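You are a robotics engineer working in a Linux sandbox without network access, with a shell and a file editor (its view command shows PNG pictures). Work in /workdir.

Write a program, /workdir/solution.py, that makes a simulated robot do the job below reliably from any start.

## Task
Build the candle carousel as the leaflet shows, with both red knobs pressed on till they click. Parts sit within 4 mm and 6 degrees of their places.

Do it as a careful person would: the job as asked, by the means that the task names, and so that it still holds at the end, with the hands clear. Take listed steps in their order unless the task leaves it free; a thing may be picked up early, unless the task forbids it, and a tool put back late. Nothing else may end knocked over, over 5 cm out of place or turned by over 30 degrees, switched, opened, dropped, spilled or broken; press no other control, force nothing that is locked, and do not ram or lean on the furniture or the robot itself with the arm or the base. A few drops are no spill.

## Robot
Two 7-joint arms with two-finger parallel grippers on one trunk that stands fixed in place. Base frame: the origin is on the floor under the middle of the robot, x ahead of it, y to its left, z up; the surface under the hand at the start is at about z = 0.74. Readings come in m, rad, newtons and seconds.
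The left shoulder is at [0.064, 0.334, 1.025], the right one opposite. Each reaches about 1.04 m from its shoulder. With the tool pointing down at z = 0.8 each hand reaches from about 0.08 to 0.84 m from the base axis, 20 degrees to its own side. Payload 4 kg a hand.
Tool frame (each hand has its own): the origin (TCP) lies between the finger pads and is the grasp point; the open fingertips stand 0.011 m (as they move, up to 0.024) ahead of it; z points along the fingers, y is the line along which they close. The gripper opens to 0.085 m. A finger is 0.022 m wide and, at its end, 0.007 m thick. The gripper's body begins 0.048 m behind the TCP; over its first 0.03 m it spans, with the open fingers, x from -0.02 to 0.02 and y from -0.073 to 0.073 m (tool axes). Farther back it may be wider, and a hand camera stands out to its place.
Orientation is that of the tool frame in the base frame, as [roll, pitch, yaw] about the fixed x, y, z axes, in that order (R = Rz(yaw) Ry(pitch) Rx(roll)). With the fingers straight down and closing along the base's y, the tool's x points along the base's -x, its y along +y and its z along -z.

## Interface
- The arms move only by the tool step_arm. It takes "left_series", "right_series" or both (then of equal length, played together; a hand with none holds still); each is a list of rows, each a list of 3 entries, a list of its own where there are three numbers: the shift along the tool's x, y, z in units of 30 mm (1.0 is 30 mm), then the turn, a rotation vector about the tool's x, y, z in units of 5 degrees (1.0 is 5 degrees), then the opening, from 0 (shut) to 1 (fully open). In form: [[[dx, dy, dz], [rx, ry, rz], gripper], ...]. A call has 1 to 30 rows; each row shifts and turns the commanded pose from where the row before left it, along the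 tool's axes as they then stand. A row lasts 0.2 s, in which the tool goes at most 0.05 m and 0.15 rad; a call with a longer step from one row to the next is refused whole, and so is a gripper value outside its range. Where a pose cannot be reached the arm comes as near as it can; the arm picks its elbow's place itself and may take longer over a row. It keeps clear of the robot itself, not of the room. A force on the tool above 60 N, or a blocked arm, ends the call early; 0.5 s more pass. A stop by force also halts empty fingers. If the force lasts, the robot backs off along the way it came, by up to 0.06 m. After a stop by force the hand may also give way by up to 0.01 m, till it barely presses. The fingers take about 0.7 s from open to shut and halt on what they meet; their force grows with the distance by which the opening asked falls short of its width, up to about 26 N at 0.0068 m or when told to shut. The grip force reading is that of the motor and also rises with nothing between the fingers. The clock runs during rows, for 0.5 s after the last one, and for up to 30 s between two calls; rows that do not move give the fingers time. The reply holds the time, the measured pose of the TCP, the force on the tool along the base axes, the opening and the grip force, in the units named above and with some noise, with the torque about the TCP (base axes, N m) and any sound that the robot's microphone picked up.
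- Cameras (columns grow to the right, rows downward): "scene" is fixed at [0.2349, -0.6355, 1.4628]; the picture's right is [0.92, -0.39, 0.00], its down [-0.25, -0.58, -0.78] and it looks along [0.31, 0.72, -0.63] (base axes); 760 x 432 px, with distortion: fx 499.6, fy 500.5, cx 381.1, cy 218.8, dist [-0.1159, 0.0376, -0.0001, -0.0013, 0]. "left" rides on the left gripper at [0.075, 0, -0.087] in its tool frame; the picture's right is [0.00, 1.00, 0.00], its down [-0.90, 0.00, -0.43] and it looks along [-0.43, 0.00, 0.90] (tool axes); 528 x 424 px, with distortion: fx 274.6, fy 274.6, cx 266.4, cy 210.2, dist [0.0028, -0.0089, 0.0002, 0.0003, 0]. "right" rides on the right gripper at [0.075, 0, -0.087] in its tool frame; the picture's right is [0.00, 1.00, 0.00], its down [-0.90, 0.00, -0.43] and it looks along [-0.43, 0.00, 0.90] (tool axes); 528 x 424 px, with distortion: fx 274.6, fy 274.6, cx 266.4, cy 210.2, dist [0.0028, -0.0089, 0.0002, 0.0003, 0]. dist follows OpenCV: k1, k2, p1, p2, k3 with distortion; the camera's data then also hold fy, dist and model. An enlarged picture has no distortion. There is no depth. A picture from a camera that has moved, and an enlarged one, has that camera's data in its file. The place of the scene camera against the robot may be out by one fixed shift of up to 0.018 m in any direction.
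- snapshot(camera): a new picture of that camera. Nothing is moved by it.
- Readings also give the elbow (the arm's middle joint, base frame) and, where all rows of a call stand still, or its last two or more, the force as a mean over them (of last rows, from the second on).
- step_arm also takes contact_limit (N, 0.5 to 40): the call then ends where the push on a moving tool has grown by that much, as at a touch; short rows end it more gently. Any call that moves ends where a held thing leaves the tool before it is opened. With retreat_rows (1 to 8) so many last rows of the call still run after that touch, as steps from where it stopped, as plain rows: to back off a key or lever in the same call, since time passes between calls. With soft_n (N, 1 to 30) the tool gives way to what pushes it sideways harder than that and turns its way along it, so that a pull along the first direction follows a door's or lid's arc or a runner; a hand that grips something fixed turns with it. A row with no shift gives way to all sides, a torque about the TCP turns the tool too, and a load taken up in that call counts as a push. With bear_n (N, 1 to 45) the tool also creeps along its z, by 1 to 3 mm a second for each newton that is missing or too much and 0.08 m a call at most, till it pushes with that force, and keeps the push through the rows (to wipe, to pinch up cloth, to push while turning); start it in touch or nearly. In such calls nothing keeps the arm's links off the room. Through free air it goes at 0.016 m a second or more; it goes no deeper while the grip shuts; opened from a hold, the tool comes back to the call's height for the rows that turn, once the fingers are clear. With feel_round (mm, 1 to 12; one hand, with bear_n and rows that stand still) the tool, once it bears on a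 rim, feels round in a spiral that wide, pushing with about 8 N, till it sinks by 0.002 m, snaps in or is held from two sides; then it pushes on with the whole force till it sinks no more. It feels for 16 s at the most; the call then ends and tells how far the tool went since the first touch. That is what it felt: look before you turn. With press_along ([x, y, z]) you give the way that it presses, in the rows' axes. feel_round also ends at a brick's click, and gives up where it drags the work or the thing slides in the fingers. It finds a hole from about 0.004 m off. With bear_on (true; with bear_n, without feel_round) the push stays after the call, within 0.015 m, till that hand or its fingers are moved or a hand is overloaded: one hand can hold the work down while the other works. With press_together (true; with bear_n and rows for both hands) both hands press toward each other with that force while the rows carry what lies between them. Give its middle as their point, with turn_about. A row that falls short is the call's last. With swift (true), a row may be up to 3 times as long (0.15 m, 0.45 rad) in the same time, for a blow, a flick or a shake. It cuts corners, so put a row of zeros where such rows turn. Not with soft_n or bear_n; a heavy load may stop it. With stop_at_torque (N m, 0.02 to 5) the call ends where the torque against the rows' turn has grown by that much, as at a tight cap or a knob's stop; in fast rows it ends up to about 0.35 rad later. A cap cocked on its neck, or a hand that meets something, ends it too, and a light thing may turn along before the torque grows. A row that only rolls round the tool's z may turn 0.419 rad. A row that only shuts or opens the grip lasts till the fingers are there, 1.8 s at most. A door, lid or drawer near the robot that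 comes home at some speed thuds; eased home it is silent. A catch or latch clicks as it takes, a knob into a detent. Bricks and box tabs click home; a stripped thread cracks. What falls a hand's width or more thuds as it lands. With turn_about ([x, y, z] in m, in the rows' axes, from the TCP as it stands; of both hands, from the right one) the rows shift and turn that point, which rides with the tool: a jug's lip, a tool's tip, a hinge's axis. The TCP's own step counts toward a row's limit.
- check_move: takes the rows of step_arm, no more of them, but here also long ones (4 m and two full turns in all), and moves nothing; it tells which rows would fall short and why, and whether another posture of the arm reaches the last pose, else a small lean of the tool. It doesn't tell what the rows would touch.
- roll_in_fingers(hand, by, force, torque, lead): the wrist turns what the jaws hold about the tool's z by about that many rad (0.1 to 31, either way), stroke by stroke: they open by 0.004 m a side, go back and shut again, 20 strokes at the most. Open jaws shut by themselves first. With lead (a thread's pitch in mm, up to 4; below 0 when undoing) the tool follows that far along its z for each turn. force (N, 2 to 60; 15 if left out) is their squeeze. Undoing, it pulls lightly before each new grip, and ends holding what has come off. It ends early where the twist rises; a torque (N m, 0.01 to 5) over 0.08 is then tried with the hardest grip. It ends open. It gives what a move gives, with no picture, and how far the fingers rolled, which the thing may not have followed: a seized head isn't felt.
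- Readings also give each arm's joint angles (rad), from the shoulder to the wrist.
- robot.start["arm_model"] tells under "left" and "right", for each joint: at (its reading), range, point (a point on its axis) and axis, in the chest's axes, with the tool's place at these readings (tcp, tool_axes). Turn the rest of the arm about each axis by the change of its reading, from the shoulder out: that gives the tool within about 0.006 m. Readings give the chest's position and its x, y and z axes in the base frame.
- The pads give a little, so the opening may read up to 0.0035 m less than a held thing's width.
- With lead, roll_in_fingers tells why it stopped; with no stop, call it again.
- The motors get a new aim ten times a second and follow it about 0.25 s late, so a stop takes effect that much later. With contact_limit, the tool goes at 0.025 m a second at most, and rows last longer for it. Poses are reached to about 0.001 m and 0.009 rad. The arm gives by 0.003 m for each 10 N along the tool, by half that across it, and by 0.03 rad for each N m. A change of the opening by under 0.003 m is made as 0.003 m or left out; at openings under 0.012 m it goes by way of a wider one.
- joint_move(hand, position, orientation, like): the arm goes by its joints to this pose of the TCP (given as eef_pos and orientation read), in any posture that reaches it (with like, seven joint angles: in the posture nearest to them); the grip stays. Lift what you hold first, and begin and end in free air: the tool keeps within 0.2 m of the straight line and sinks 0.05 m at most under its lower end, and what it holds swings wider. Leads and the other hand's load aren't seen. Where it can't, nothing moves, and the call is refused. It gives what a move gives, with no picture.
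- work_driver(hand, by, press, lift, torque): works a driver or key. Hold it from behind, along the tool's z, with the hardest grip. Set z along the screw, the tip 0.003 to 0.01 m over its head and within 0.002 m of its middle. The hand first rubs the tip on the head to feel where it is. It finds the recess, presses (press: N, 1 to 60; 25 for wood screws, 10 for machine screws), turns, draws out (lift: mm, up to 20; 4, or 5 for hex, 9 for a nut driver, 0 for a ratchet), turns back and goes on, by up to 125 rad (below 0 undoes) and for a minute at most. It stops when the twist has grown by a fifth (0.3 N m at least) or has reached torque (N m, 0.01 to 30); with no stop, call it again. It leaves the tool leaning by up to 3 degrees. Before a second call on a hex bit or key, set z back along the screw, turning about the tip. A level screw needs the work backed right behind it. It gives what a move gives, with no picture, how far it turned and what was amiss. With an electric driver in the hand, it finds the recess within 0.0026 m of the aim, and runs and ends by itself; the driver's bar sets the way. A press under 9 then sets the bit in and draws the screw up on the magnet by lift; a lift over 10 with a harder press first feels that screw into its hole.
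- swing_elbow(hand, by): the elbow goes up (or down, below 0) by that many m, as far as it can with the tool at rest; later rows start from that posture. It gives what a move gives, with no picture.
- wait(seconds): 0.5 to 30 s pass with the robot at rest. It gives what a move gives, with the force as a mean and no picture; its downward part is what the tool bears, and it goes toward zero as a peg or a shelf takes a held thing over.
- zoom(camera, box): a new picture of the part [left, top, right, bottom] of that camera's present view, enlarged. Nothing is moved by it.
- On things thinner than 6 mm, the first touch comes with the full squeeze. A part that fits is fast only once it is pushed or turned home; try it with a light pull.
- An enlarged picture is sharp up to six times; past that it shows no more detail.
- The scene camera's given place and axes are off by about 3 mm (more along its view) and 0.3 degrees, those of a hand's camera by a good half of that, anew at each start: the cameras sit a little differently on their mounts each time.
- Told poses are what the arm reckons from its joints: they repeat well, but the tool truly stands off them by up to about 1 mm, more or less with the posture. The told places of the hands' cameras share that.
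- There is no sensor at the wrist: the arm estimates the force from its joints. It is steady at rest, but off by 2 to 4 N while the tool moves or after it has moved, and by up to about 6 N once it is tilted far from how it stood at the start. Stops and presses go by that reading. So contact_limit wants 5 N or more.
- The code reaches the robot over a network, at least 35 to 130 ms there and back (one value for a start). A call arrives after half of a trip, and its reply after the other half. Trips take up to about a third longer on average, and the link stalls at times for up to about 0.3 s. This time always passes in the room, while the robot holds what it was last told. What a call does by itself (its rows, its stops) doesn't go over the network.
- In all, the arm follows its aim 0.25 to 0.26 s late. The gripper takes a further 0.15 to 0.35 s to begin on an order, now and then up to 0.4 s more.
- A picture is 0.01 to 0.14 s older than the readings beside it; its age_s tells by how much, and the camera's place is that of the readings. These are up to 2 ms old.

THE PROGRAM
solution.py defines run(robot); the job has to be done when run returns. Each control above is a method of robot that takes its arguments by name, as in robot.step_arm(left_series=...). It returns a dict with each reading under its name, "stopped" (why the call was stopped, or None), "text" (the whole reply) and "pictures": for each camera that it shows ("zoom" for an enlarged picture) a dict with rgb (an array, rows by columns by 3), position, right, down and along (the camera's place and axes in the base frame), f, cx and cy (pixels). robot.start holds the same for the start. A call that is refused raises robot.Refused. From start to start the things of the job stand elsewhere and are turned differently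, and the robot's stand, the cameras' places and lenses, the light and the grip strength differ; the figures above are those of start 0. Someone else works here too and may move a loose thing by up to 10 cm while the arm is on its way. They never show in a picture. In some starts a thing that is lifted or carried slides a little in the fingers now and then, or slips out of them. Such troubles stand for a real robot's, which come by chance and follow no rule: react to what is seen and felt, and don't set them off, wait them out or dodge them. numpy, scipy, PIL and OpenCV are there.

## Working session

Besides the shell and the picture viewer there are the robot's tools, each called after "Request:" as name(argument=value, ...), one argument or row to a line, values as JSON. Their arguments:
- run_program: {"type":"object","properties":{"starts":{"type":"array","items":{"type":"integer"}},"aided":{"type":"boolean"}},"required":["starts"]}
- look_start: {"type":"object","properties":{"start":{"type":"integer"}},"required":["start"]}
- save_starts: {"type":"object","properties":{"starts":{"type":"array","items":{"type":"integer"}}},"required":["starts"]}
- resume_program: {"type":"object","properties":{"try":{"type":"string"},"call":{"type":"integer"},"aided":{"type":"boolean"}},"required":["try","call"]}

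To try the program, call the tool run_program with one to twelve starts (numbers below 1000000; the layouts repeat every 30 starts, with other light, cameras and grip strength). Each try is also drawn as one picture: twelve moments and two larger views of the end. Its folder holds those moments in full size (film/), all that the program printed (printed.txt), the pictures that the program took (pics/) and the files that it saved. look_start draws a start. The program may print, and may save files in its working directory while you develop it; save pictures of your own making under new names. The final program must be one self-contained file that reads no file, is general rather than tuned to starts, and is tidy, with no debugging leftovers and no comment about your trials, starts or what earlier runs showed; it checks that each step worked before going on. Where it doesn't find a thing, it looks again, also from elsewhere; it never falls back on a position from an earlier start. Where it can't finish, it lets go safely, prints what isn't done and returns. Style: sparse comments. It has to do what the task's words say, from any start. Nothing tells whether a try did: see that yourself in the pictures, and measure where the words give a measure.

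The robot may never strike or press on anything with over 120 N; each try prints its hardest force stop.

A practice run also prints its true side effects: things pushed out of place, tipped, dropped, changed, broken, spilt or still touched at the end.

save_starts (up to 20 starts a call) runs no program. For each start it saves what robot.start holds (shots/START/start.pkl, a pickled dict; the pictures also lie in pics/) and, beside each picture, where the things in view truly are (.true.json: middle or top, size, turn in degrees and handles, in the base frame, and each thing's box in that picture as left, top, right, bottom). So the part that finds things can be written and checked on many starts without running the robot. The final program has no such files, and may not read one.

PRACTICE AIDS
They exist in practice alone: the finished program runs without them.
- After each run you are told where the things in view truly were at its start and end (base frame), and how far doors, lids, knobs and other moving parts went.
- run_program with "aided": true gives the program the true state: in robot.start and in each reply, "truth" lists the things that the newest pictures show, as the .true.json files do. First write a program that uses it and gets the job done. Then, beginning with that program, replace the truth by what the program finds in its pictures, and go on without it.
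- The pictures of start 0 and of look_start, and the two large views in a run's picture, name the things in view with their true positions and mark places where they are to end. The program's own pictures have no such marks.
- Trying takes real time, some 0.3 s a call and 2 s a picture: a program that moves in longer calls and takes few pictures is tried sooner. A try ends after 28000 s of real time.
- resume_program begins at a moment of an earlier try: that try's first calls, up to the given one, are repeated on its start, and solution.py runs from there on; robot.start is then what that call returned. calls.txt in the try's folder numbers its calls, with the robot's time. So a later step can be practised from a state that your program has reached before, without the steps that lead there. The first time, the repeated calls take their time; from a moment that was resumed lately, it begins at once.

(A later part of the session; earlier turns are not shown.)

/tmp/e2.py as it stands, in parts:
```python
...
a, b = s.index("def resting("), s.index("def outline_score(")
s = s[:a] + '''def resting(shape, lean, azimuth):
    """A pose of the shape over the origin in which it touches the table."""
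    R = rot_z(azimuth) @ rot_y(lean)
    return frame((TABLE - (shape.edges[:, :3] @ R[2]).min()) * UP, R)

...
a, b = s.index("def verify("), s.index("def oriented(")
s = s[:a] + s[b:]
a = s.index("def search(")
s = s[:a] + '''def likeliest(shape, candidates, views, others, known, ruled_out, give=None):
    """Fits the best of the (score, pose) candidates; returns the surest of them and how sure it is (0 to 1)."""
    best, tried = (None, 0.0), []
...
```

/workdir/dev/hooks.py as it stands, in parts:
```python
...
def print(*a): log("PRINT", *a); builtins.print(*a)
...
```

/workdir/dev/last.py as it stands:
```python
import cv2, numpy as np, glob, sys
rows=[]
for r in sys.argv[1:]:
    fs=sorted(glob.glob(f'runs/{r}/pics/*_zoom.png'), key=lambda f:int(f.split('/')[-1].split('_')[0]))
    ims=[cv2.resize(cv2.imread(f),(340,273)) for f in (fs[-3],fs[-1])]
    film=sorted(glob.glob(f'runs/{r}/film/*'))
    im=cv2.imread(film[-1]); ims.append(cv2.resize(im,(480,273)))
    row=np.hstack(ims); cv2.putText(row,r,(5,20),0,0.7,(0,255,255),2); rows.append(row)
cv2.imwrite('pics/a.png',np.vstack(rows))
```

```bash
cd /workdir; cmp solution.py /tmp/solution_final2.py && echo same; python3 dev/last.py 034_start90 034_start91 034_start92 034_start93 034_start94; ls runs/034_start90 runs/034_start90/film; ls runs/034_start90/pics | grep png | tail -20; for r in runs/033* runs/034*; do echo $r $(grep -ci click $r/calls.txt); done; tail -5 runs/034_start90/calls.txt | cut -c1-300
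```

```text
same
runs/034_start90:
calls.txt
film
film.png
pics
printed.txt
solution.py

runs/034_start90/film:
00_0s.png
01_31s.png
02_58s.png
03_105s.png
04_167s.png
05_207s.png
06_260s.png
07_326s.png
08_402s.png
09_551s.png
10_685s.png
11_821s.png
390_zoom.png
393_zoom.png
397_zoom.png
406_zoom.png
408_zoom.png
414_zoom.png
434_zoom.png
437_zoom.png
439_zoom.png
442_zoom.png
446_zoom.png
449_zoom.png
454_zoom.png
462_zoom.png
464_zoom.png
470_zoom.png
490_zoom.png
500_zoom.png
502_zoom.png
508_zoom.png
runs/033_start50 0
runs/033_start53 0
runs/033_start55 0
runs/033_start95 0
runs/033_start97 0
runs/034_start90 0
runs/034_start91 0
runs/034_start92 0
runs/034_start93 0
runs/034_start94 0
460 812.1 s step_arm
461 812.1 s zoom
462 816.9 s step_arm
463 818.8 s joint_move
464 820.8 s step_arm
```

View /workdir/pics/a.png

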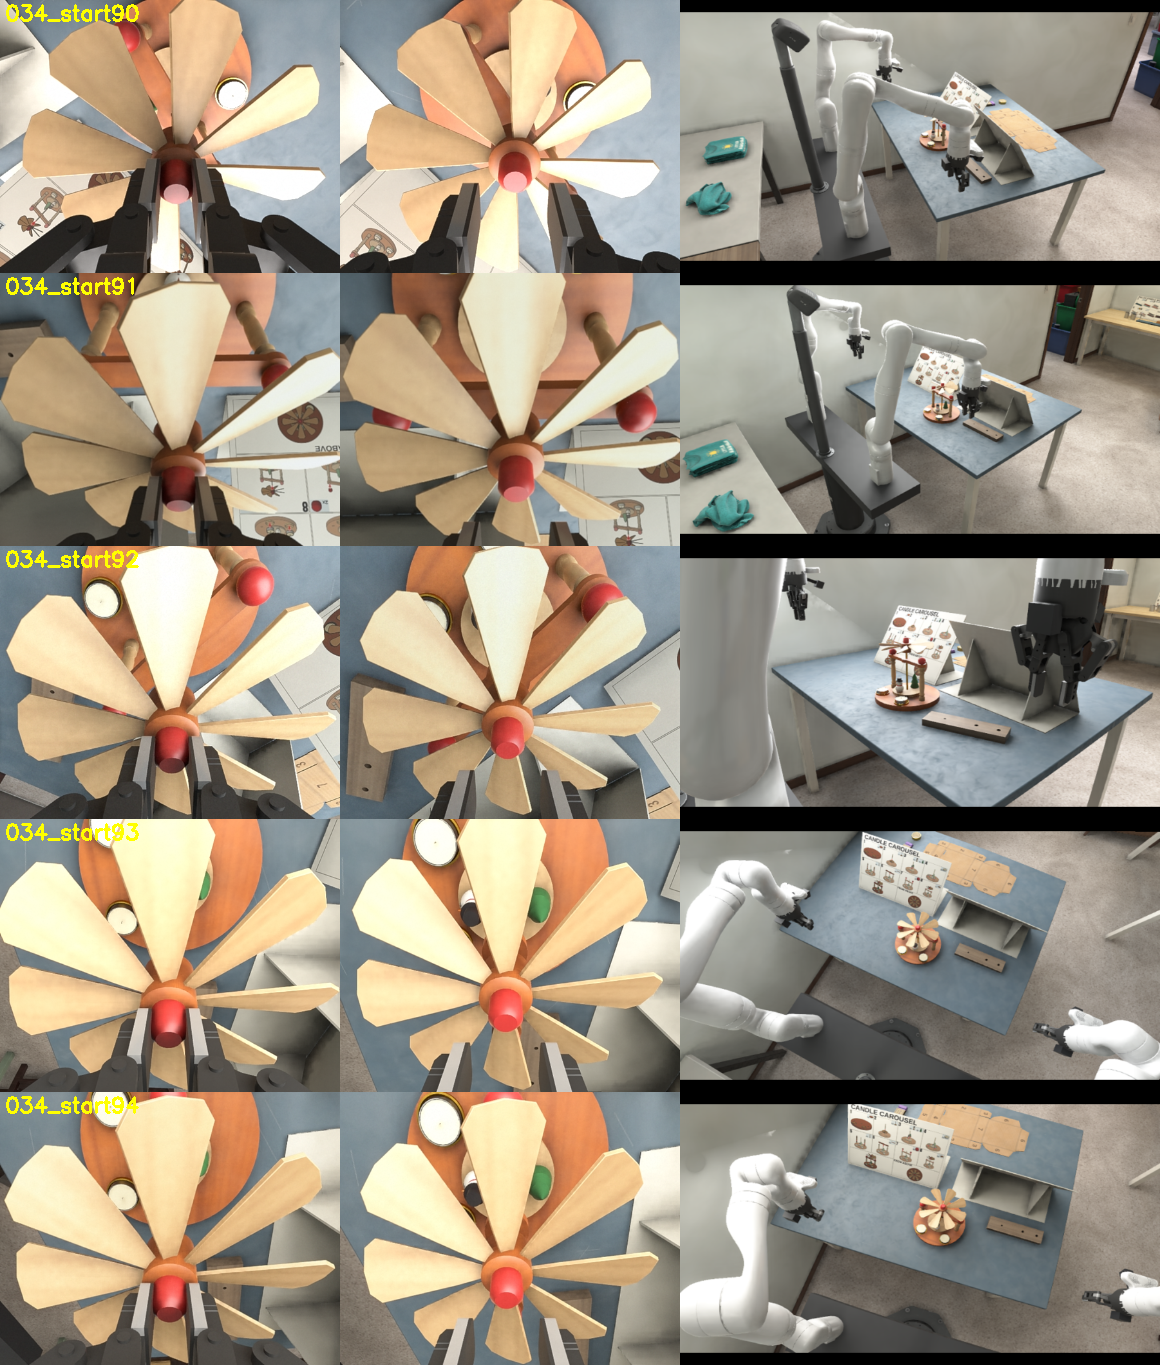

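View /workdir/runs/034_start90/film.png

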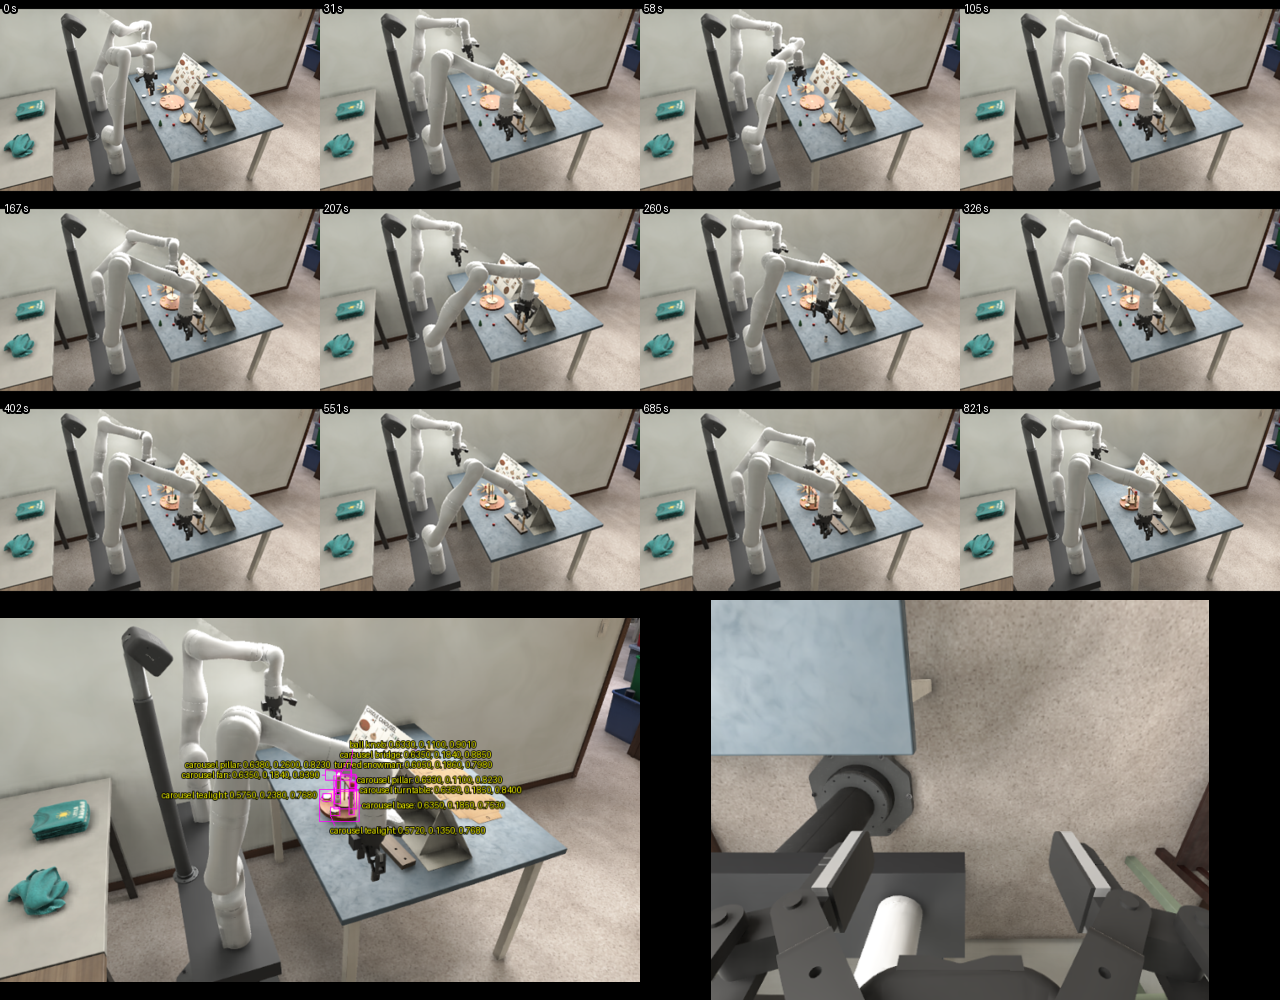

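```bash
cd /workdir; python3 - <<'E'
import cv2,glob,numpy as np
fs=sorted(glob.glob('runs/034_start90/pics/*_zoom.png'), key=lambda f:int(f.split('/')[-1].split('_')[0]))[-16:]
ims=[]
for f in fs:
    im=cv2.resize(cv2.imread(f),(350,280)); cv2.putText(im,f.split('/')[-1][:3],(5,20),0,0.7,(0,255,255),2); ims.append(im)
cv2.imwrite('pics/b.png',np.vstack([np.hstack(ims[i:i+4]) for i in range(0,16,4)]))
E
sed -n 1,240p src/b_arm.py | grep -n -i -A22 "def press"
```

```text
178:    def press(self, most=42, travel=4 * MM):
179-        """Pushes straight down, harder and harder, till there is a click or the hand has sunk by travel."""
180-        start, aim, unloaded = self.pose, self.commanded, self.force[2]
181-        for _ in range(24):
182-            drift = (self.pose - start)[:3, 3]
183-            if self.clicked or self.force[2] - unloaded > most or drift[2] < -travel:
184-                break
185-            T = shifted(self.commanded, -0.6 * drift * [1, 1, 0] - 2 * MM * UP)
186-            T[:3, :3] = rot(0.6 * rotvec(start[:3, :3] @ self.pose[:3, :3].T)) @ T[:3, :3]
187-            if self.play([between(self.commanded, T, 0.5), T], free=False):
188-                break
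189-        self.play(path_through([self.commanded, shifted(aim, (self.pose - start)[2, 3] * UP)], 3 * MM, 1), free=False)
190-
191-    def jaws(self, opening):
192-        self.opening = min(opening, FULL_OPENING)
193-        for _ in range(3):
194-            if not self.play([self.commanded], free=False):
195-                break
196-
197-    def raise_elbow(self):
198-        self.read(self.call("swing_elbow", hand=self.name, by=0.3))
199-        self.commanded = self.pose
200-
```

View /workdir/pics/b.png

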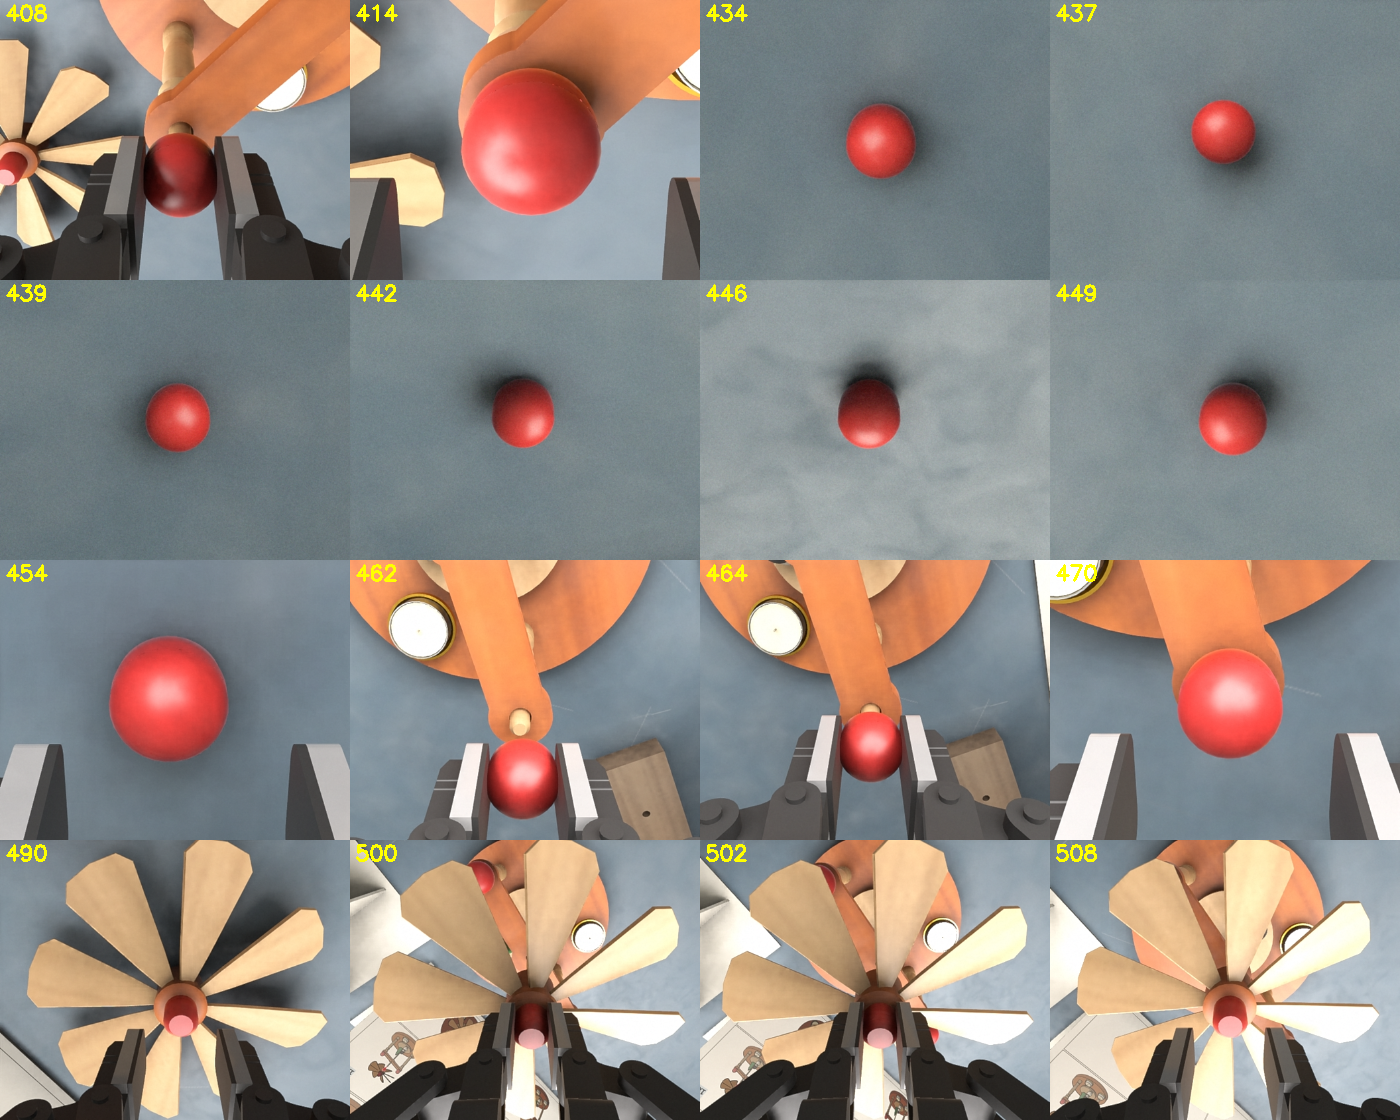

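```bash
cd /workdir; python3 - <<'E'
import cv2,glob,numpy as np
fs=sorted(glob.glob('runs/034_start90/pics/*.png'), key=lambda f:int(f.split('/')[-1].split('_')[0]))
sc=[]
for f in fs:
    n=int(f.split('/')[-1].split('_')[0])
    if n<200: continue
    im=cv2.imread(f); h=cv2.cvtColor(im,cv2.COLOR_BGR2HSV)
    g=((h[...,0]>45)&(h[...,0]<80)&(h[...,1]>110)&(h[...,2]>30)).mean()
    sc.append((n,f,g))
print([(n,round(g*1000,1)) for n,f,g in sc if g>0.0003])
pick=[f for n,f,g in sc if g>0.0015 and 'zoom' in f]
pick=pick[:4]+pick[-4:]
ims=[]
for f in pick:
    im=cv2.resize(cv2.imread(f),(350,280)); cv2.putText(im,f.split('/')[-1][:3],(5,20),0,0.7,(0,255,255),2); ims.append(im)
while len(ims)<8: ims.append(ims[0]*0)
e=cv2.imread('runs/034_start90/film/11_821s.png'); print(e.shape)
H,W=e.shape[:2]; c=e[int(H*.36):int(H*.58),int(W*.47):int(W*.63)]
c=cv2.resize(c,(560,560),interpolation=cv2.INTER_CUBIC)
top=np.vstack([np.hstack(ims[:4]),np.hstack(ims[4:8])])
cv2.imwrite('pics/b.png',np.hstack([top,c]))
E
```

```text
[(210, np.float64(1.3)), (212, np.float64(1.4)), (293, np.float64(1.1)), (342, np.float64(0.7)), (344, np.float64(0.7)), (350, np.float64(3.1)), (366, np.float64(0.3)), (373, np.float64(1.0))]
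(400, 640, 3)
```

View /workdir/pics/b.png

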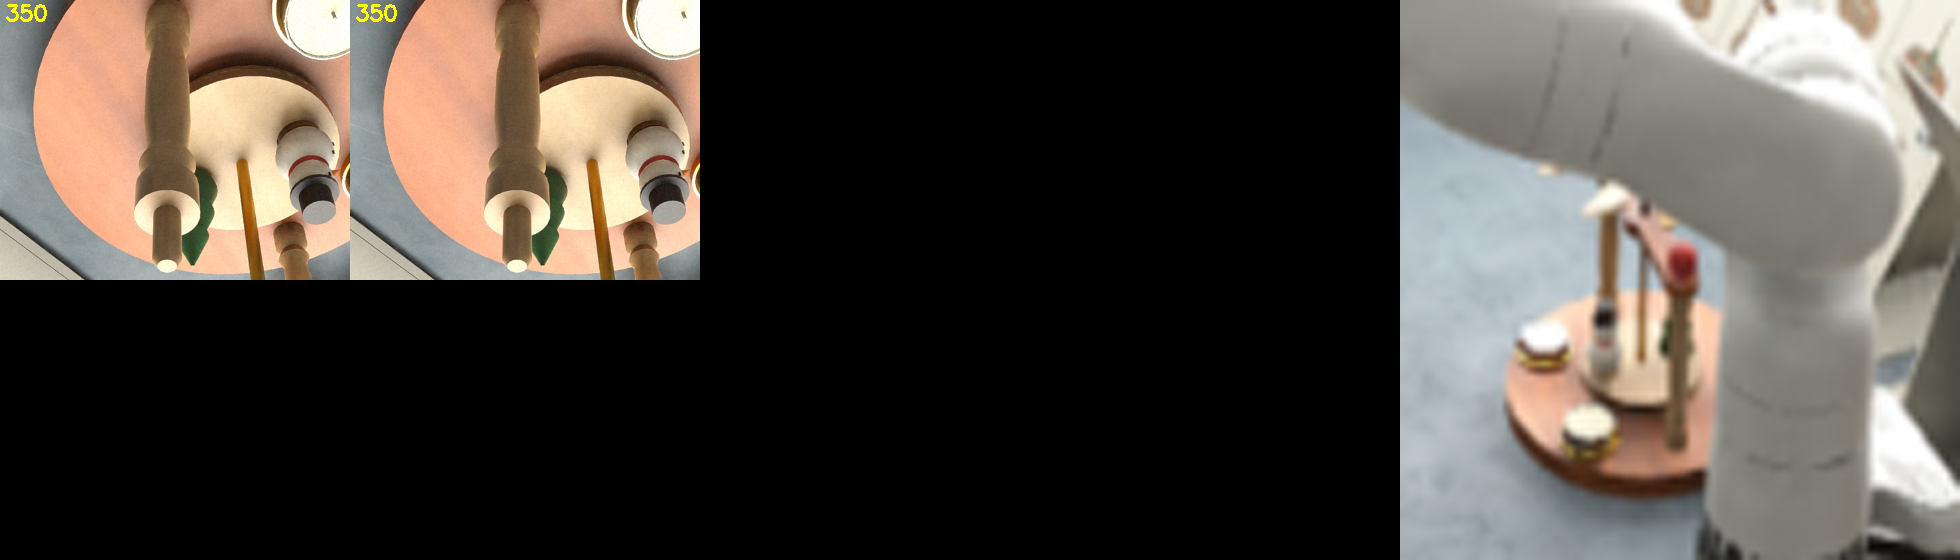

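Request:
run_program(
  starts=[96,98,99,100,101],
)

```text
start 96: the program ran to its end; ended at 990 s after 539 calls; force stops 0; side effects: none; picture: runs/035_start96/film.png
truly, at the start (base frame, m): carousel base middle [0.626, 0.018, 0.753], turned -92.0 degrees; carousel turntable middle [0.585, -0.217, 0.832], turned -88.0 degrees; turned fir tree middle [0.551, -0.422, 0.771], turned 53.0 degrees; turned snowman middle [0.506, -0.336, 0.769], turned -175.0 degrees; carousel pillar middle [0.696, -0.28, 0.825], turned -92.0 degrees; carousel pillar middle [0.694, -0.34, 0.825], turned -92.0 degrees; carousel bridge middle [0.481, 0.445, 0.745], turned 99.0 degrees; carousel fan middle [0.647, 0.323, 0.765], turned -157.0 degrees; carousel tealight middle [0.444, 0.303, 0.748], turned 121.0 degrees; carousel tealight middle [0.511, -0.13, 0.748], turned 1.0 degrees; ball knob middle [0.426, -0.202, 0.751], turned -19.0 degrees; ball knob middle [0.588, -0.322, 0.751], turned 150.0 degrees; spindle block middle [0.697, -0.25, 0.751], turned -92.0 degrees; box leaflet middle [0.861, -0.18, 0.873], turned 90.0 degrees
truly, at the end (base frame, m): carousel base middle [0.626, 0.019, 0.753], turned -92.0 degrees; carousel turntable middle [0.626, 0.018, 0.84], turned 88.0 degrees; turned snowman middle [0.596, 0.02, 0.798], turned -92.0 degrees; carousel pillar middle [0.629, 0.093, 0.823], turned -50.0 degrees; carousel pillar middle [0.623, -0.056, 0.823], turned -64.0 degrees; carousel bridge middle [0.626, 0.018, 0.885], turned 88.0 degrees; carousel fan middle [0.626, 0.018, 0.939], turned 178.0 degrees; carousel tealight middle [0.566, 0.073, 0.768], turned 77.0 degrees; carousel tealight middle [0.562, -0.03, 0.768], turned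 16.0 degrees; ball knob middle [0.629, 0.093, 0.901], turned 8.0 degrees; ball knob middle [0.623, -0.056, 0.901], turned 179.0 degrees; spindle block middle [0.697, -0.25, 0.751], turned -92.0 degrees
truly, parts that move: brown pizza box right back ear turns from 90 (shut) to 0 (open) degrees: 0 at the start, 0 to 0 on the way, 0 at the end; brown pizza box right lid wing turns from 90 (shut) to 0 (open) degrees: 0 at the start, 0 to 0 on the way, 0 at the end
the tealight does not sit right; going at it again
there is no way to take hold of the tealight; going at it again

start 98: the program ran to its end; ended at 1233 s after 668 calls; force stops 0; side effects: none; picture: runs/035_start98/film.png
truly, at the start (base frame, m): carousel base middle [0.635, 0.1, 0.753], turned -90.0 degrees; carousel turntable middle [0.478, -0.345, 0.832], turned 159.0 degrees; turned fir tree middle [0.646, -0.387, 0.771], turned 77.0 degrees; turned snowman middle [0.41, -0.027, 0.769], turned 53.0 degrees; carousel pillar middle [0.688, -0.189, 0.825], turned -89.0 degrees; carousel pillar middle [0.689, -0.249, 0.825], turned -89.0 degrees; carousel bridge middle [0.577, 0.507, 0.745], turned 27.0 degrees; carousel fan middle [0.633, 0.338, 0.765], turned -84.0 degrees; carousel tealight middle [0.542, -0.124, 0.748], turned -38.0 degrees; carousel tealight middle [0.483, 0.089, 0.748], turned 171.0 degrees; ball knob middle [0.452, -0.102, 0.751], turned 20.0 degrees; ball knob middle [0.603, -0.105, 0.751], turned 130.0 degrees; spindle block middle [0.687, -0.159, 0.751], turned -89.0 degrees
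truly, at the end (base frame, m): carousel base middle [0.635, 0.1, 0.753], turned -90.0 degrees; carousel turntable middle [0.635, 0.1, 0.84], turned 89.0 degrees; turned snowman middle [0.605, 0.1, 0.798], turned -91.0 degrees; carousel pillar middle [0.635, 0.175, 0.823], turned -89.0 degrees; carousel pillar middle [0.635, 0.025, 0.823], turned -59.0 degrees; carousel bridge middle [0.635, 0.1, 0.885], turned -90.0 degrees; carousel fan middle [0.635, 0.1, 0.939], turned -89.0 degrees; carousel tealight middle [0.574, 0.048, 0.768], turned -2.0 degrees; carousel tealight middle [0.573, 0.152, 0.768], turned 171.0 degrees; ball knob middle [0.635, 0.175, 0.901], turned 50.0 degrees; ball knob middle [0.635, 0.025, 0.901], turned 136.0 degrees
truly, parts that move: brown pizza box right side turns from 90 (shut) to 0 (open) degrees: 0 at the start, 0 to 0 on the way, 0 at the end; brown pizza box right lid wing turns from 90 (shut) to 0 (open) degrees: 0 at the start, 0 to 0 on the way, 0 at the end
the snowman has slipped out of the fingers; going at it again
the snowman had to be righted; going at it again
the tealight is not where it was expected; going at it again
the tealight has slipped out of the fingers; going at it again
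the tealight had to be righted; going at it again

start 99: the program ran to its end; ended at 675 s after 375 calls; force stops 0; side effects: none; picture: runs/035_start99/film.png
truly, at the start (base frame, m): carousel base middle [0.629, -0.034, 0.753], turned -86.0 degrees; carousel turntable middle [0.585, -0.224, 0.827], turned 80.0 degrees; turned fir tree middle [0.456, -0.081, 0.771], turned 129.0 degrees; turned snowman middle [0.501, -0.265, 0.769], turned 51.0 degrees; carousel pillar middle [0.665, -0.358, 0.825], turned -86.0 degrees; carousel pillar middle [0.67, -0.417, 0.825], turned -86.0 degrees; carousel bridge middle [0.478, 0.308, 0.745], turned 81.0 degrees; carousel fan middle [0.651, 0.26, 0.765], turned -107.0 degrees; carousel tealight middle [0.44, 0.079, 0.748], turned -34.0 degrees; carousel tealight middle [0.536, -0.431, 0.748], turned 162.0 degrees; ball knob middle [0.452, -0.151, 0.751], turned -151.0 degrees; ball knob middle [0.537, -0.489, 0.751], turned -59.0 degrees; spindle block middle [0.663, -0.328, 0.751], turned -86.0 degrees; carousel leaflet middle [0.877, 0.198, 0.873], turned -90.0 degrees; box leaflet middle [0.861, -0.28, 0.873], turned 90.0 degrees
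truly, at the end (base frame, m): carousel base middle [0.629, -0.034, 0.753], turned -86.0 degrees; carousel turntable middle [0.629, -0.034, 0.84], turned 93.0 degrees; turned fir tree middle [0.659, -0.032, 0.8], turned -63.0 degrees; turned snowman middle [0.598, -0.035, 0.798], turned -87.0 degrees; carousel pillar middle [0.624, 0.041, 0.823], turned -50.0 degrees; carousel pillar middle [0.634, -0.109, 0.823], turned -50.0 degrees; carousel bridge middle [0.629, -0.034, 0.885], turned 94.0 degrees; carousel fan middle [0.629, -0.034, 0.939], turned -131.0 degrees; carousel tealight middle [0.564, 0.014, 0.768], turned -44.0 degrees; carousel tealight middle [0.571, -0.089, 0.768], turned -149.0 degrees; ball knob middle [0.624, 0.041, 0.901], turned -132.0 degrees; ball knob middle [0.634, -0.109, 0.901], turned -24.0 degrees; spindle block middle [0.663, -0.328, 0.751], turned -86.0 degrees

start 100: the program ran to its end; ended at 646 s after 367 calls; force stops 0; side effects: none; picture: runs/035_start100/film.png
truly, at the start (base frame, m): carousel base middle [0.634, 0.049, 0.753], turned -88.0 degrees; carousel turntable middle [0.578, -0.164, 0.828], turned 151.0 degrees; turned fir tree middle [0.432, 0.005, 0.771], turned 177.0 degrees; turned snowman middle [0.494, -0.391, 0.769], turned -98.0 degrees; carousel pillar middle [0.663, -0.249, 0.825], turned -84.0 degrees; carousel pillar middle [0.67, -0.309, 0.825], turned -84.0 degrees; carousel bridge middle [0.504, 0.422, 0.745], turned -64.0 degrees; carousel fan middle [0.659, 0.386, 0.765], turned -90.0 degrees; carousel tealight middle [0.573, 0.229, 0.748], turned 57.0 degrees; carousel tealight middle [0.549, -0.272, 0.748], turned -142.0 degrees; ball knob middle [0.46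, -0.312, 0.751], turned -23.0 degrees; ball knob middle [0.582, -0.402, 0.751], turned -121.0 degrees; spindle block middle [0.66, -0.22, 0.751], turned -84.0 degrees
truly, at the end (base frame, m): carousel base middle [0.634, 0.049, 0.753], turned -88.0 degrees; carousel turntable middle [0.634, 0.05, 0.84], turned 92.0 degrees; turned fir tree middle [0.665, 0.051, 0.8], turned 104.0 degrees; turned snowman middle [0.604, 0.049, 0.798], turned -88.0 degrees; carousel pillar middle [0.631, 0.124, 0.823], turned -51.0 degrees; carousel pillar middle [0.636, -0.025, 0.823], turned -50.0 degrees; carousel bridge middle [0.634, 0.049, 0.885], turned -88.0 degrees; carousel fan middle [0.634, 0.05, 0.939], turned -134.0 degrees; carousel tealight middle [0.571, 0.099, 0.768], turned 45.0 degrees; carousel tealight middle [0.574, -0.004, 0.768], turned -110.0 degrees; ball knob middle [0.631, 0.124, 0.901], turned 24.0 degrees; spindle block middle [0.66, -0.219, 0.751], turned -84.0 degrees

start 101: the program ran to its end; ended at 809 s after 456 calls; force stops 0; side effects: none; picture: runs/035_start101/film.png
truly, at the start (base frame, m): carousel base middle [0.637, 0.039, 0.753], turned -91.0 degrees; carousel turntable middle [0.677, -0.177, 0.842], turned -65.0 degrees; turned fir tree middle [0.466, -0.278, 0.771], turned 103.0 degrees; turned snowman middle [0.491, -0.071, 0.769], turned -35.0 degrees; carousel pillar middle [0.67, -0.267, 0.825], turned -95.0 degrees; carousel pillar middle [0.665, -0.327, 0.825], turned -95.0 degrees; carousel bridge middle [0.497, 0.28, 0.745], turned -113.0 degrees; carousel fan middle [0.662, 0.272, 0.765], turned -79.0 degrees; carousel tealight middle [0.484, -0.218, 0.748], turned -96.0 degrees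; carousel tealight middle [0.543, -0.312, 0.748], turned -153.0 degrees; ball knob middle [0.649, -0.429, 0.751], turned -164.0 degrees; ball knob middle [0.555, -0.197, 0.751], turned -144.0 degrees; spindle block middle [0.672, -0.237, 0.751], turned -95.0 degrees
truly, at the end (base frame, m): carousel base middle [0.637, 0.039, 0.753], turned -91.0 degrees; carousel turntable middle [0.638, 0.038, 0.84], turned 90.0 degrees; turned fir tree middle [0.668, 0.038, 0.8], turned 59.0 degrees; turned snowman middle [0.607, 0.038, 0.798], turned -90.0 degrees; carousel pillar middle [0.64, 0.113, 0.823], turned -63.0 degrees; carousel pillar middle [0.636, -0.037, 0.823], turned -66.0 degrees; carousel bridge middle [0.638, 0.038, 0.885], turned -92.0 degrees; carousel fan middle [0.637, 0.038, 0.939], turned -91.0 degrees; carousel tealight middle [0.577, 0.092, 0.768], turned -95.0 degrees; carousel tealight middle [0.574, -0.011, 0.768], turned -124.0 degrees; ball knob middle [0.636, -0.037, 0.901], turned -121.0 degrees; ball knob middle [0.64, 0.114, 0.901], turned -122.0 degrees; spindle block middle [0.672, -0.237, 0.751], turned -95.0 degrees
truly, parts that move: brown pizza box right lid wing turns from 90 (shut) to 0 (open) degrees: 0 at the start, 0 to 0 on the way, 0 at the end; brown pizza box right back ear turns from 90 (shut) to 0 (open) degrees: 0 at the start, 0 to 0 on the way, 0 at the end; brown pizza box right side turns from 90 (shut) to 0 (open) degrees: 0 at the start, 0 to 0 on the way, 0 at the end
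the turntable does not stay turned; going at it again
```

```bash
cd /workdir; cmp solution.py /tmp/solution_final2.py && echo same
cat > dev/chk.py <<'E'
import cv2,glob,sys,numpy as np
num=lambda f:int(f.split('/')[-1].split('_')[0])
def tile(f,label):
    im=cv2.resize(cv2.imread(f),(280,224)); cv2.putText(im,label+' '+str(num(f)),(5,18),0,0.55,(0,255,255),2); return im
rows=[]
for r in sys.argv[1:]:
    fs=sorted(glob.glob(f'runs/{r}/pics/*_zoom.png'),key=num)
    green=[];red=[]
    for f in fs:
        h=cv2.cvtColor(cv2.imread(f),cv2.COLOR_BGR2HSV)
        if ((h[...,0]>45)&(h[...,0]<85)&(h[...,1]>90)&(h[...,2]>25)).mean()>0.002: green.append(f)
        R=(((h[...,0]<4)|(h[...,0]>172))&(h[...,1]>130)).mean(); O=((h[...,0]>6)&(h[...,0]<16)&(h[...,1]>80)).mean()
        if R>0.05 and O>0.05: red.append(f)
    pick=green[-2:]+red[-2:]+fs[-1:]
    ims=[tile(f,r.split('start')[1]) for f in pick]
    while len(ims)<5: ims.append(ims[0]*0)
    rows.append(np.hstack(ims))
cv2.imwrite('pics/b.png',np.vstack(rows))
E
python3 dev/chk.py 035_start96 035_start98 035_start99 035_start100 035_start101
```

```text
same
```

View /workdir/pics/b.png

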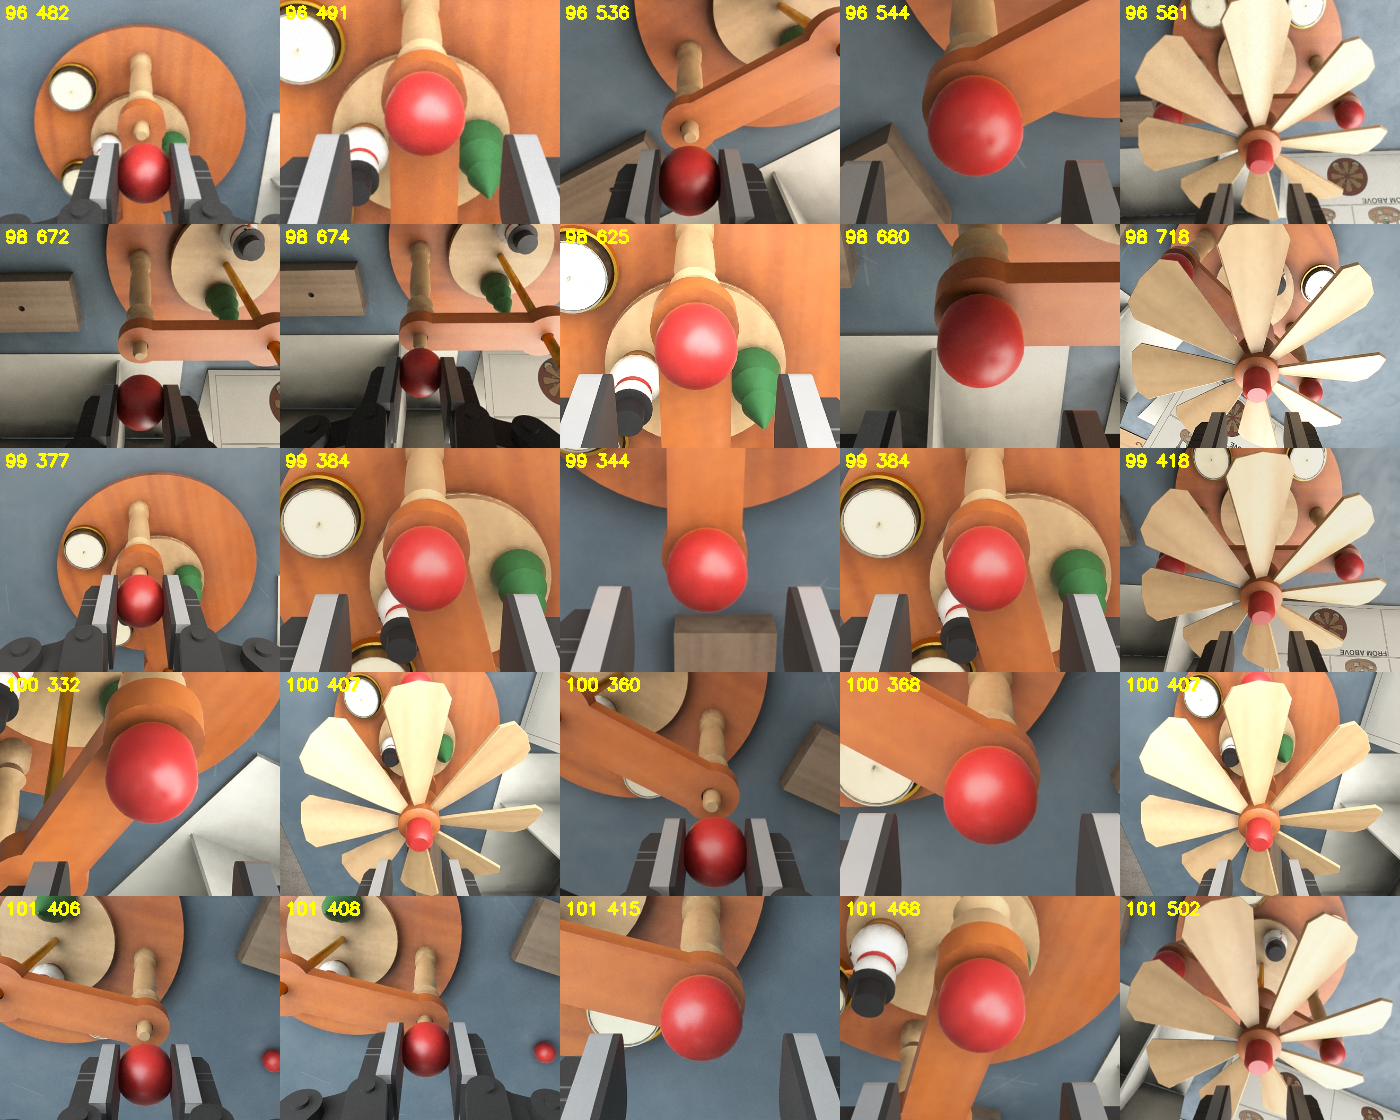

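Request:
run_program(
  starts=[102,104,107,108,109],
)

```text
start 102: the program ran to its end; ended at 630 s after 374 calls; force stops 0; side effects: none; picture: runs/036_start102/film.png
truly, at the start (base frame, m): carousel base middle [0.635, 0.05, 0.753], turned -90.0 degrees; carousel turntable middle [0.509, -0.415, 0.832], turned 62.0 degrees; turned fir tree middle [0.588, -0.147, 0.771], turned -87.0 degrees; turned snowman middle [0.483, -0.267, 0.769], turned -31.0 degrees; carousel pillar middle [0.678, -0.241, 0.825], turned -84.0 degrees; carousel pillar middle [0.685, -0.3, 0.825], turned -84.0 degrees; carousel bridge middle [0.461, 0.304, 0.745], turned 116.0 degrees; carousel fan middle [0.647, 0.414, 0.765], turned 120.0 degrees; carousel tealight middle [0.439, 0.019, 0.748], turned 163.0 degrees; carousel tealight middle [0.675, 0.198, 0.748], turned -75.0 degrees; ball knob middle [0.495, -0.046, 0.751], turned -118.0 degrees; ball knob middle [0.546, -0.1, 0.751], turned -120.0 degrees; spindle block middle [0.675, -0.211, 0.751], turned -84.0 degrees; box leaflet middle [0.861, -0.18, 0.873], turned 90.0 degrees; carousel leaflet middle [0.879, 0.291, 0.873], turned -89.0 degrees
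truly, at the end (base frame, m): carousel base middle [0.635, 0.05, 0.753], turned -90.0 degrees; carousel turntable middle [0.635, 0.05, 0.84], turned 91.0 degrees; turned fir tree middle [0.666, 0.051, 0.8], turned -148.0 degrees; turned snowman middle [0.605, 0.05, 0.798], turned -90.0 degrees; carousel pillar middle [0.635, 0.125, 0.823], turned -56.0 degrees; carousel pillar middle [0.635, -0.025, 0.823], turned -55.0 degrees; carousel bridge middle [0.635, 0.05, 0.885], turned 90.0 degrees; carousel fan middle [0.635, 0.05, 0.939], turned 90.0 degrees; carousel tealight middle [0.573, -0.001, 0.768], turned 177.0 degrees; carousel tealight middle [0.573, 0.102, 0.768], turned -89.0 degrees; ball knob middle [0.635, 0.125, 0.901], turned -104.0 degrees; ball knob middle [0.635, -0.025, 0.901], turned -120.0 degrees; spindle block middle [0.675, -0.211, 0.751], turned -84.0 degrees
truly, parts that move: brown pizza box right back ear turns from 90 (shut) to 0 (open) degrees: 0 at the start, 0 to 0 on the way, 0 at the end; brown pizza box right side turns from 90 (shut) to 0 (open) degrees: 0 at the start, 0 to 0 on the way, 0 at the end; brown pizza box right lid wing turns from 90 (shut) to 0 (open) degrees: 0 at the start, 0 to 0 on the way, 0 at the end

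start 104: the program ran to its end; ended at 918 s after 520 calls; force stops 0; side effects: none; picture: runs/036_start104/film.png
truly, at the start (base frame, m): carousel base middle [0.594, 0.009, 0.753], turned -86.0 degrees; carousel turntable middle [0.564, -0.231, 0.827], turned -145.0 degrees; turned fir tree middle [0.724, -0.388, 0.771], turned 156.0 degrees; turned snowman middle [0.393, -0.254, 0.769], turned -46.0 degrees; carousel pillar middle [0.656, -0.341, 0.825], turned -88.0 degrees; carousel pillar middle [0.657, -0.401, 0.825], turned -88.0 degrees; carousel bridge middle [0.474, 0.204, 0.745], turned 145.0 degrees; carousel fan middle [0.655, 0.285, 0.765], turned -90.0 degrees; carousel tealight middle [0.423, 0.061, 0.748], turned 51.0 degrees; carousel tealight middle [0.468, -0.229, 0.748], turned 130.0 degrees; ball knob middle [0.595, -0.476, 0.751], turned 10.0 degrees; ball knob middle [0.545, -0.432, 0.751], turned 59.0 degrees; spindle block middle [0.655, -0.311, 0.751], turned -88.0 degrees
truly, at the end (base frame, m): carousel base middle [0.595, 0.009, 0.753], turned -86.0 degrees; carousel turntable middle [0.595, 0.009, 0.84], turned -85.0 degrees; turned fir tree middle [0.625, 0.012, 0.8], turned -60.0 degrees; turned snowman middle [0.565, 0.006, 0.798], turned -85.0 degrees; carousel pillar middle [0.589, 0.084, 0.823], turned -42.0 degrees; carousel pillar middle [0.599, -0.066, 0.823], turned -56.0 degrees; carousel bridge middle [0.595, 0.009, 0.885], turned 94.0 degrees; carousel fan middle [0.595, 0.009, 0.939], turned -131.0 degrees; carousel tealight middle [0.529, 0.056, 0.768], turned 40.0 degrees; carousel tealight middle [0.536, -0.046, 0.768], turned 149.0 degrees; ball knob middle [0.599, -0.066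, 0.901], turned 47.0 degrees; ball knob middle [0.589, 0.084, 0.901], turned 122.0 degrees; spindle block middle [0.634, -0.276, 0.751], turned -88.0 degrees
truly, parts that move: brown pizza box right lid wing turns from 90 (shut) to 0 (open) degrees: 0 at the start, 0 to 0 on the way, 0 at the end; brown pizza box right back ear turns from 90 (shut) to 0 (open) degrees: 0 at the start, 0 to 0 on the way, 0 at the end
room had to be made round the tree; going at it again
the tree had to be set down anew; going at it again
the tealight does not sit right; going at it again
the bridge is not where it was expected; going at it again

start 107: the program ran to its end; ended at 667 s after 384 calls; force stops 0; side effects: none; picture: runs/036_start107/film.png
truly, at the start (base frame, m): carousel base middle [0.636, 0.07, 0.753], turned -87.0 degrees; carousel turntable middle [0.562, -0.133, 0.827], turned -156.0 degrees; turned fir tree middle [0.444, 0.145, 0.771], turned 76.0 degrees; turned snowman middle [0.49, -0.287, 0.769], turned 166.0 degrees; carousel pillar middle [0.653, -0.255, 0.825], turned -90.0 degrees; carousel pillar middle [0.652, -0.315, 0.825], turned -90.0 degrees; carousel bridge middle [0.468, 0.293, 0.745], turned -77.0 degrees; carousel fan middle [0.642, 0.307, 0.765], turned 166.0 degrees; carousel tealight middle [0.465, 0.048, 0.748], turned 88.0 degrees; carousel tealight middle [0.576, -0.263, 0.748], turned -64.0 degrees; ball knob middle [0.463, -0.036, 0.751], turned -174.0 degrees; ball knob middle [0.675, -0.4, 0.751], turned -149.0 degrees; spindle block middle [0.653, -0.225, 0.751], turned -90.0 degrees; box leaflet middle [0.861, -0.18, 0.873], turned 90.0 degrees; carousel leaflet middle [0.884, 0.341, 0.873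], turned -91.0 degrees
truly, at the end (base frame, m): carousel base middle [0.636, 0.07, 0.753], turned -87.0 degrees; carousel turntable middle [0.636, 0.07, 0.84], turned -88.0 degrees; turned fir tree middle [0.666, 0.072, 0.8], turned 168.0 degrees; turned snowman middle [0.606, 0.069, 0.798], turned -88.0 degrees; carousel pillar middle [0.633, 0.145, 0.823], turned -57.0 degrees; carousel pillar middle [0.64, -0.005, 0.823], turned -57.0 degrees; carousel bridge middle [0.636, 0.07, 0.885], turned -87.0 degrees; carousel fan middle [0.636, 0.07, 0.939], turned 138.0 degrees; carousel tealight middle [0.572, 0.119, 0.768], turned 89.0 degrees; carousel tealight middle [0.578, 0.015, 0.768], turned -31.0 degrees; ball knob middle [0.633, 0.145, 0.901], turned -155.0 degrees; ball knob middle [0.64, -0.005, 0.901], turned -99.0 degrees; spindle block middle [0.653, -0.225, 0.751], turned -90.0 degrees
truly, parts that move: brown pizza box right back ear turns from 90 (shut) to 0 (open) degrees: 0 at the start, 0 to 0 on the way, 0 at the end; brown pizza box right front ear turns from 90 (shut) to 0 (open) degrees: -0 at the start, -0 to -0 on the way, -0 at the end

start 108: the program ran to its end; ended at 664 s after 385 calls; force stops 0; side effects: none; picture: runs/036_start108/film.png
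truly, at the start (base frame, m): carousel base middle [0.622, 0.022, 0.753], turned -87.0 degrees; carousel turntable middle [0.654, -0.223, 0.842], turned -63.0 degrees; turned fir tree middle [0.544, -0.376, 0.771], turned 98.0 degrees; turned snowman middle [0.438, -0.28, 0.769], turned -108.0 degrees; carousel pillar middle [0.65, -0.313, 0.825], turned -93.0 degrees; carousel pillar middle [0.647, -0.373, 0.825], turned -93.0 degrees; carousel bridge middle [0.5, 0.333, 0.745], turned -86.0 degrees; carousel fan middle [0.641, 0.245, 0.765], turned 179.0 degrees; carousel tealight middle [0.458, -0.015, 0.748], turned 32.0 degrees; carousel tealight middle [0.513, -0.252, 0.748], turned 158.0 degrees; ball knob middle [0.473, -0.07, 0.751], turned 173.0 degrees; ball knob middle [0.458, -0.421, 0.751], turned -121.0 degrees; spindle block middle [0.651, -0.283, 0.751], turned -93.0 degrees; box leaflet middle [0.861, -0.23, 0.873], turned 90.0 degrees
truly, at the end (base frame, m): carousel base middle [0.622, 0.022, 0.753], turned -87.0 degrees; carousel turntable middle [0.622, 0.022, 0.84], turned 93.0 degrees; turned fir tree middle [0.652, 0.024, 0.8], turned -141.0 degrees; turned snowman middle [0.591, 0.02, 0.798], turned -87.0 degrees; carousel pillar middle [0.618, 0.096, 0.823], turned -60.0 degrees; carousel pillar middle [0.626, -0.053, 0.823], turned -59.0 degrees; carousel bridge middle [0.622, 0.022, 0.885], turned -87.0 degrees; carousel fan middle [0.622, 0.022, 0.939], turned 139.0 degrees; carousel tealight middle [0.557, 0.07, 0.768], turned 20.0 degrees; carousel tealight middle [0.563, -0.033, 0.768], turned 178.0 degrees; ball knob middle [0.618, 0.096, 0.901], turned -169.0 degrees; ball knob middle [0.626, -0.053, 0.901], turned -88.0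 degrees; spindle block middle [0.651, -0.283, 0.751], turned -93.0 degrees
truly, parts that move: brown pizza box right back ear turns from 90 (shut) to 0 (open) degrees: 0 at the start, 0 to 0 on the way, 0 at the end

start 109: the program ran to its end; ended at 4019 s after 1312 calls; force stops 0; side effects: none; picture: runs/036_start109/film.png
truly, at the start (base frame, m): carousel base middle [0.62, 0.045, 0.753], turned -84.0 degrees; carousel turntable middle [0.663, -0.42, 0.832], turned -113.0 degrees; turned fir tree middle [0.46, -0.435, 0.771], turned -38.0 degrees; turned snowman middle [0.722, -0.191, 0.769], turned -1.0 degrees; carousel pillar middle [0.66, -0.265, 0.825], turned -90.0 degrees; carousel pillar middle [0.66, -0.325, 0.825], turned -90.0 degrees; carousel bridge middle [0.457, 0.272, 0.745], turned 58.0 degrees; carousel fan middle [0.652, 0.407, 0.765], turned 156.0 degrees; carousel tealight middle [0.591, 0.247, 0.748], turned -64.0 degrees; carousel tealight middle [0.436, 0.101, 0.748], turned 139.0 degrees; ball knob middle [0.506, -0.188, 0.751], turned 13.0 degrees; ball knob middle [0.577, -0.154, 0.751], turned 126.0 degrees; spindle block middle [0.66, -0.235, 0.751], turned -90.0 degrees; box leaflet middle [0.861, -0.18, 0.873], turned 90.0 degrees; carousel leaflet middle [0.887, 0.268, 0.873], turned -90.0 degrees
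truly, at the end (base frame, m): carousel base middle [0.62, 0.046, 0.753], turned -84.0 degrees; carousel turntable middle [0.62, 0.045, 0.84], turned 95.0 degrees; turned fir tree middle [0.65, 0.048, 0.8], turned -122.0 degrees; turned snowman middle [0.59, 0.043, 0.798], turned -84.0 degrees; carousel pillar middle [0.66, -0.265, 0.825], turned -90.0 degrees; carousel pillar middle [0.66, -0.325, 0.825], turned -90.0 degrees; carousel bridge middle [0.457, 0.272, 0.745], turned 58.0 degrees; carousel fan middle [0.652, 0.407, 0.765], turned 156.0 degrees; carousel tealight middle [0.553, 0.092, 0.768], turned -90.0 degrees; carousel tealight middle [0.564, -0.011, 0.768], turned 161.0 degrees; ball knob middle [0.506, -0.188, 0.751], turned 13.0 degrees; ball knob middle [0.577, -0.154, 0.751], turned 126.0 degrees; spindle block middle [0.66, -0.235, 0.751], turned -90.0 degrees
truly, parts that move: brown pizza box right front ear turns from 90 (shut) to 0 (open) degrees: -0 at the start, -0 to -0 on the way, -0 at the end; brown pizza box right back ear turns from 90 (shut) to 0 (open) degrees: 0 at the start, 0 to 0 on the way, 0 at the end; brown pizza box right side turns from 90 (shut) to 0 (open) degrees: 0 at the start, 0 to 0 on the way, 0 at the end
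the turntable is not where it was expected; going at it again
the turntable is not where it was expected; going at it again
the turntable is not where it was expected; going at it again
the turntable has slid too far in the fingers; going at it again
the snowman had to be set down anew; going at it again
the pillar is not seen; going at it again
the pillar is not seen; going at it again
the pillar is not seen; going at it again
Stopping: the pillar is not seen. Not done: a fan is not in place; a pillar is not in place; a pillar is not in place; a bridge is not in place; a knob is not in place; a knob is not in place.
```

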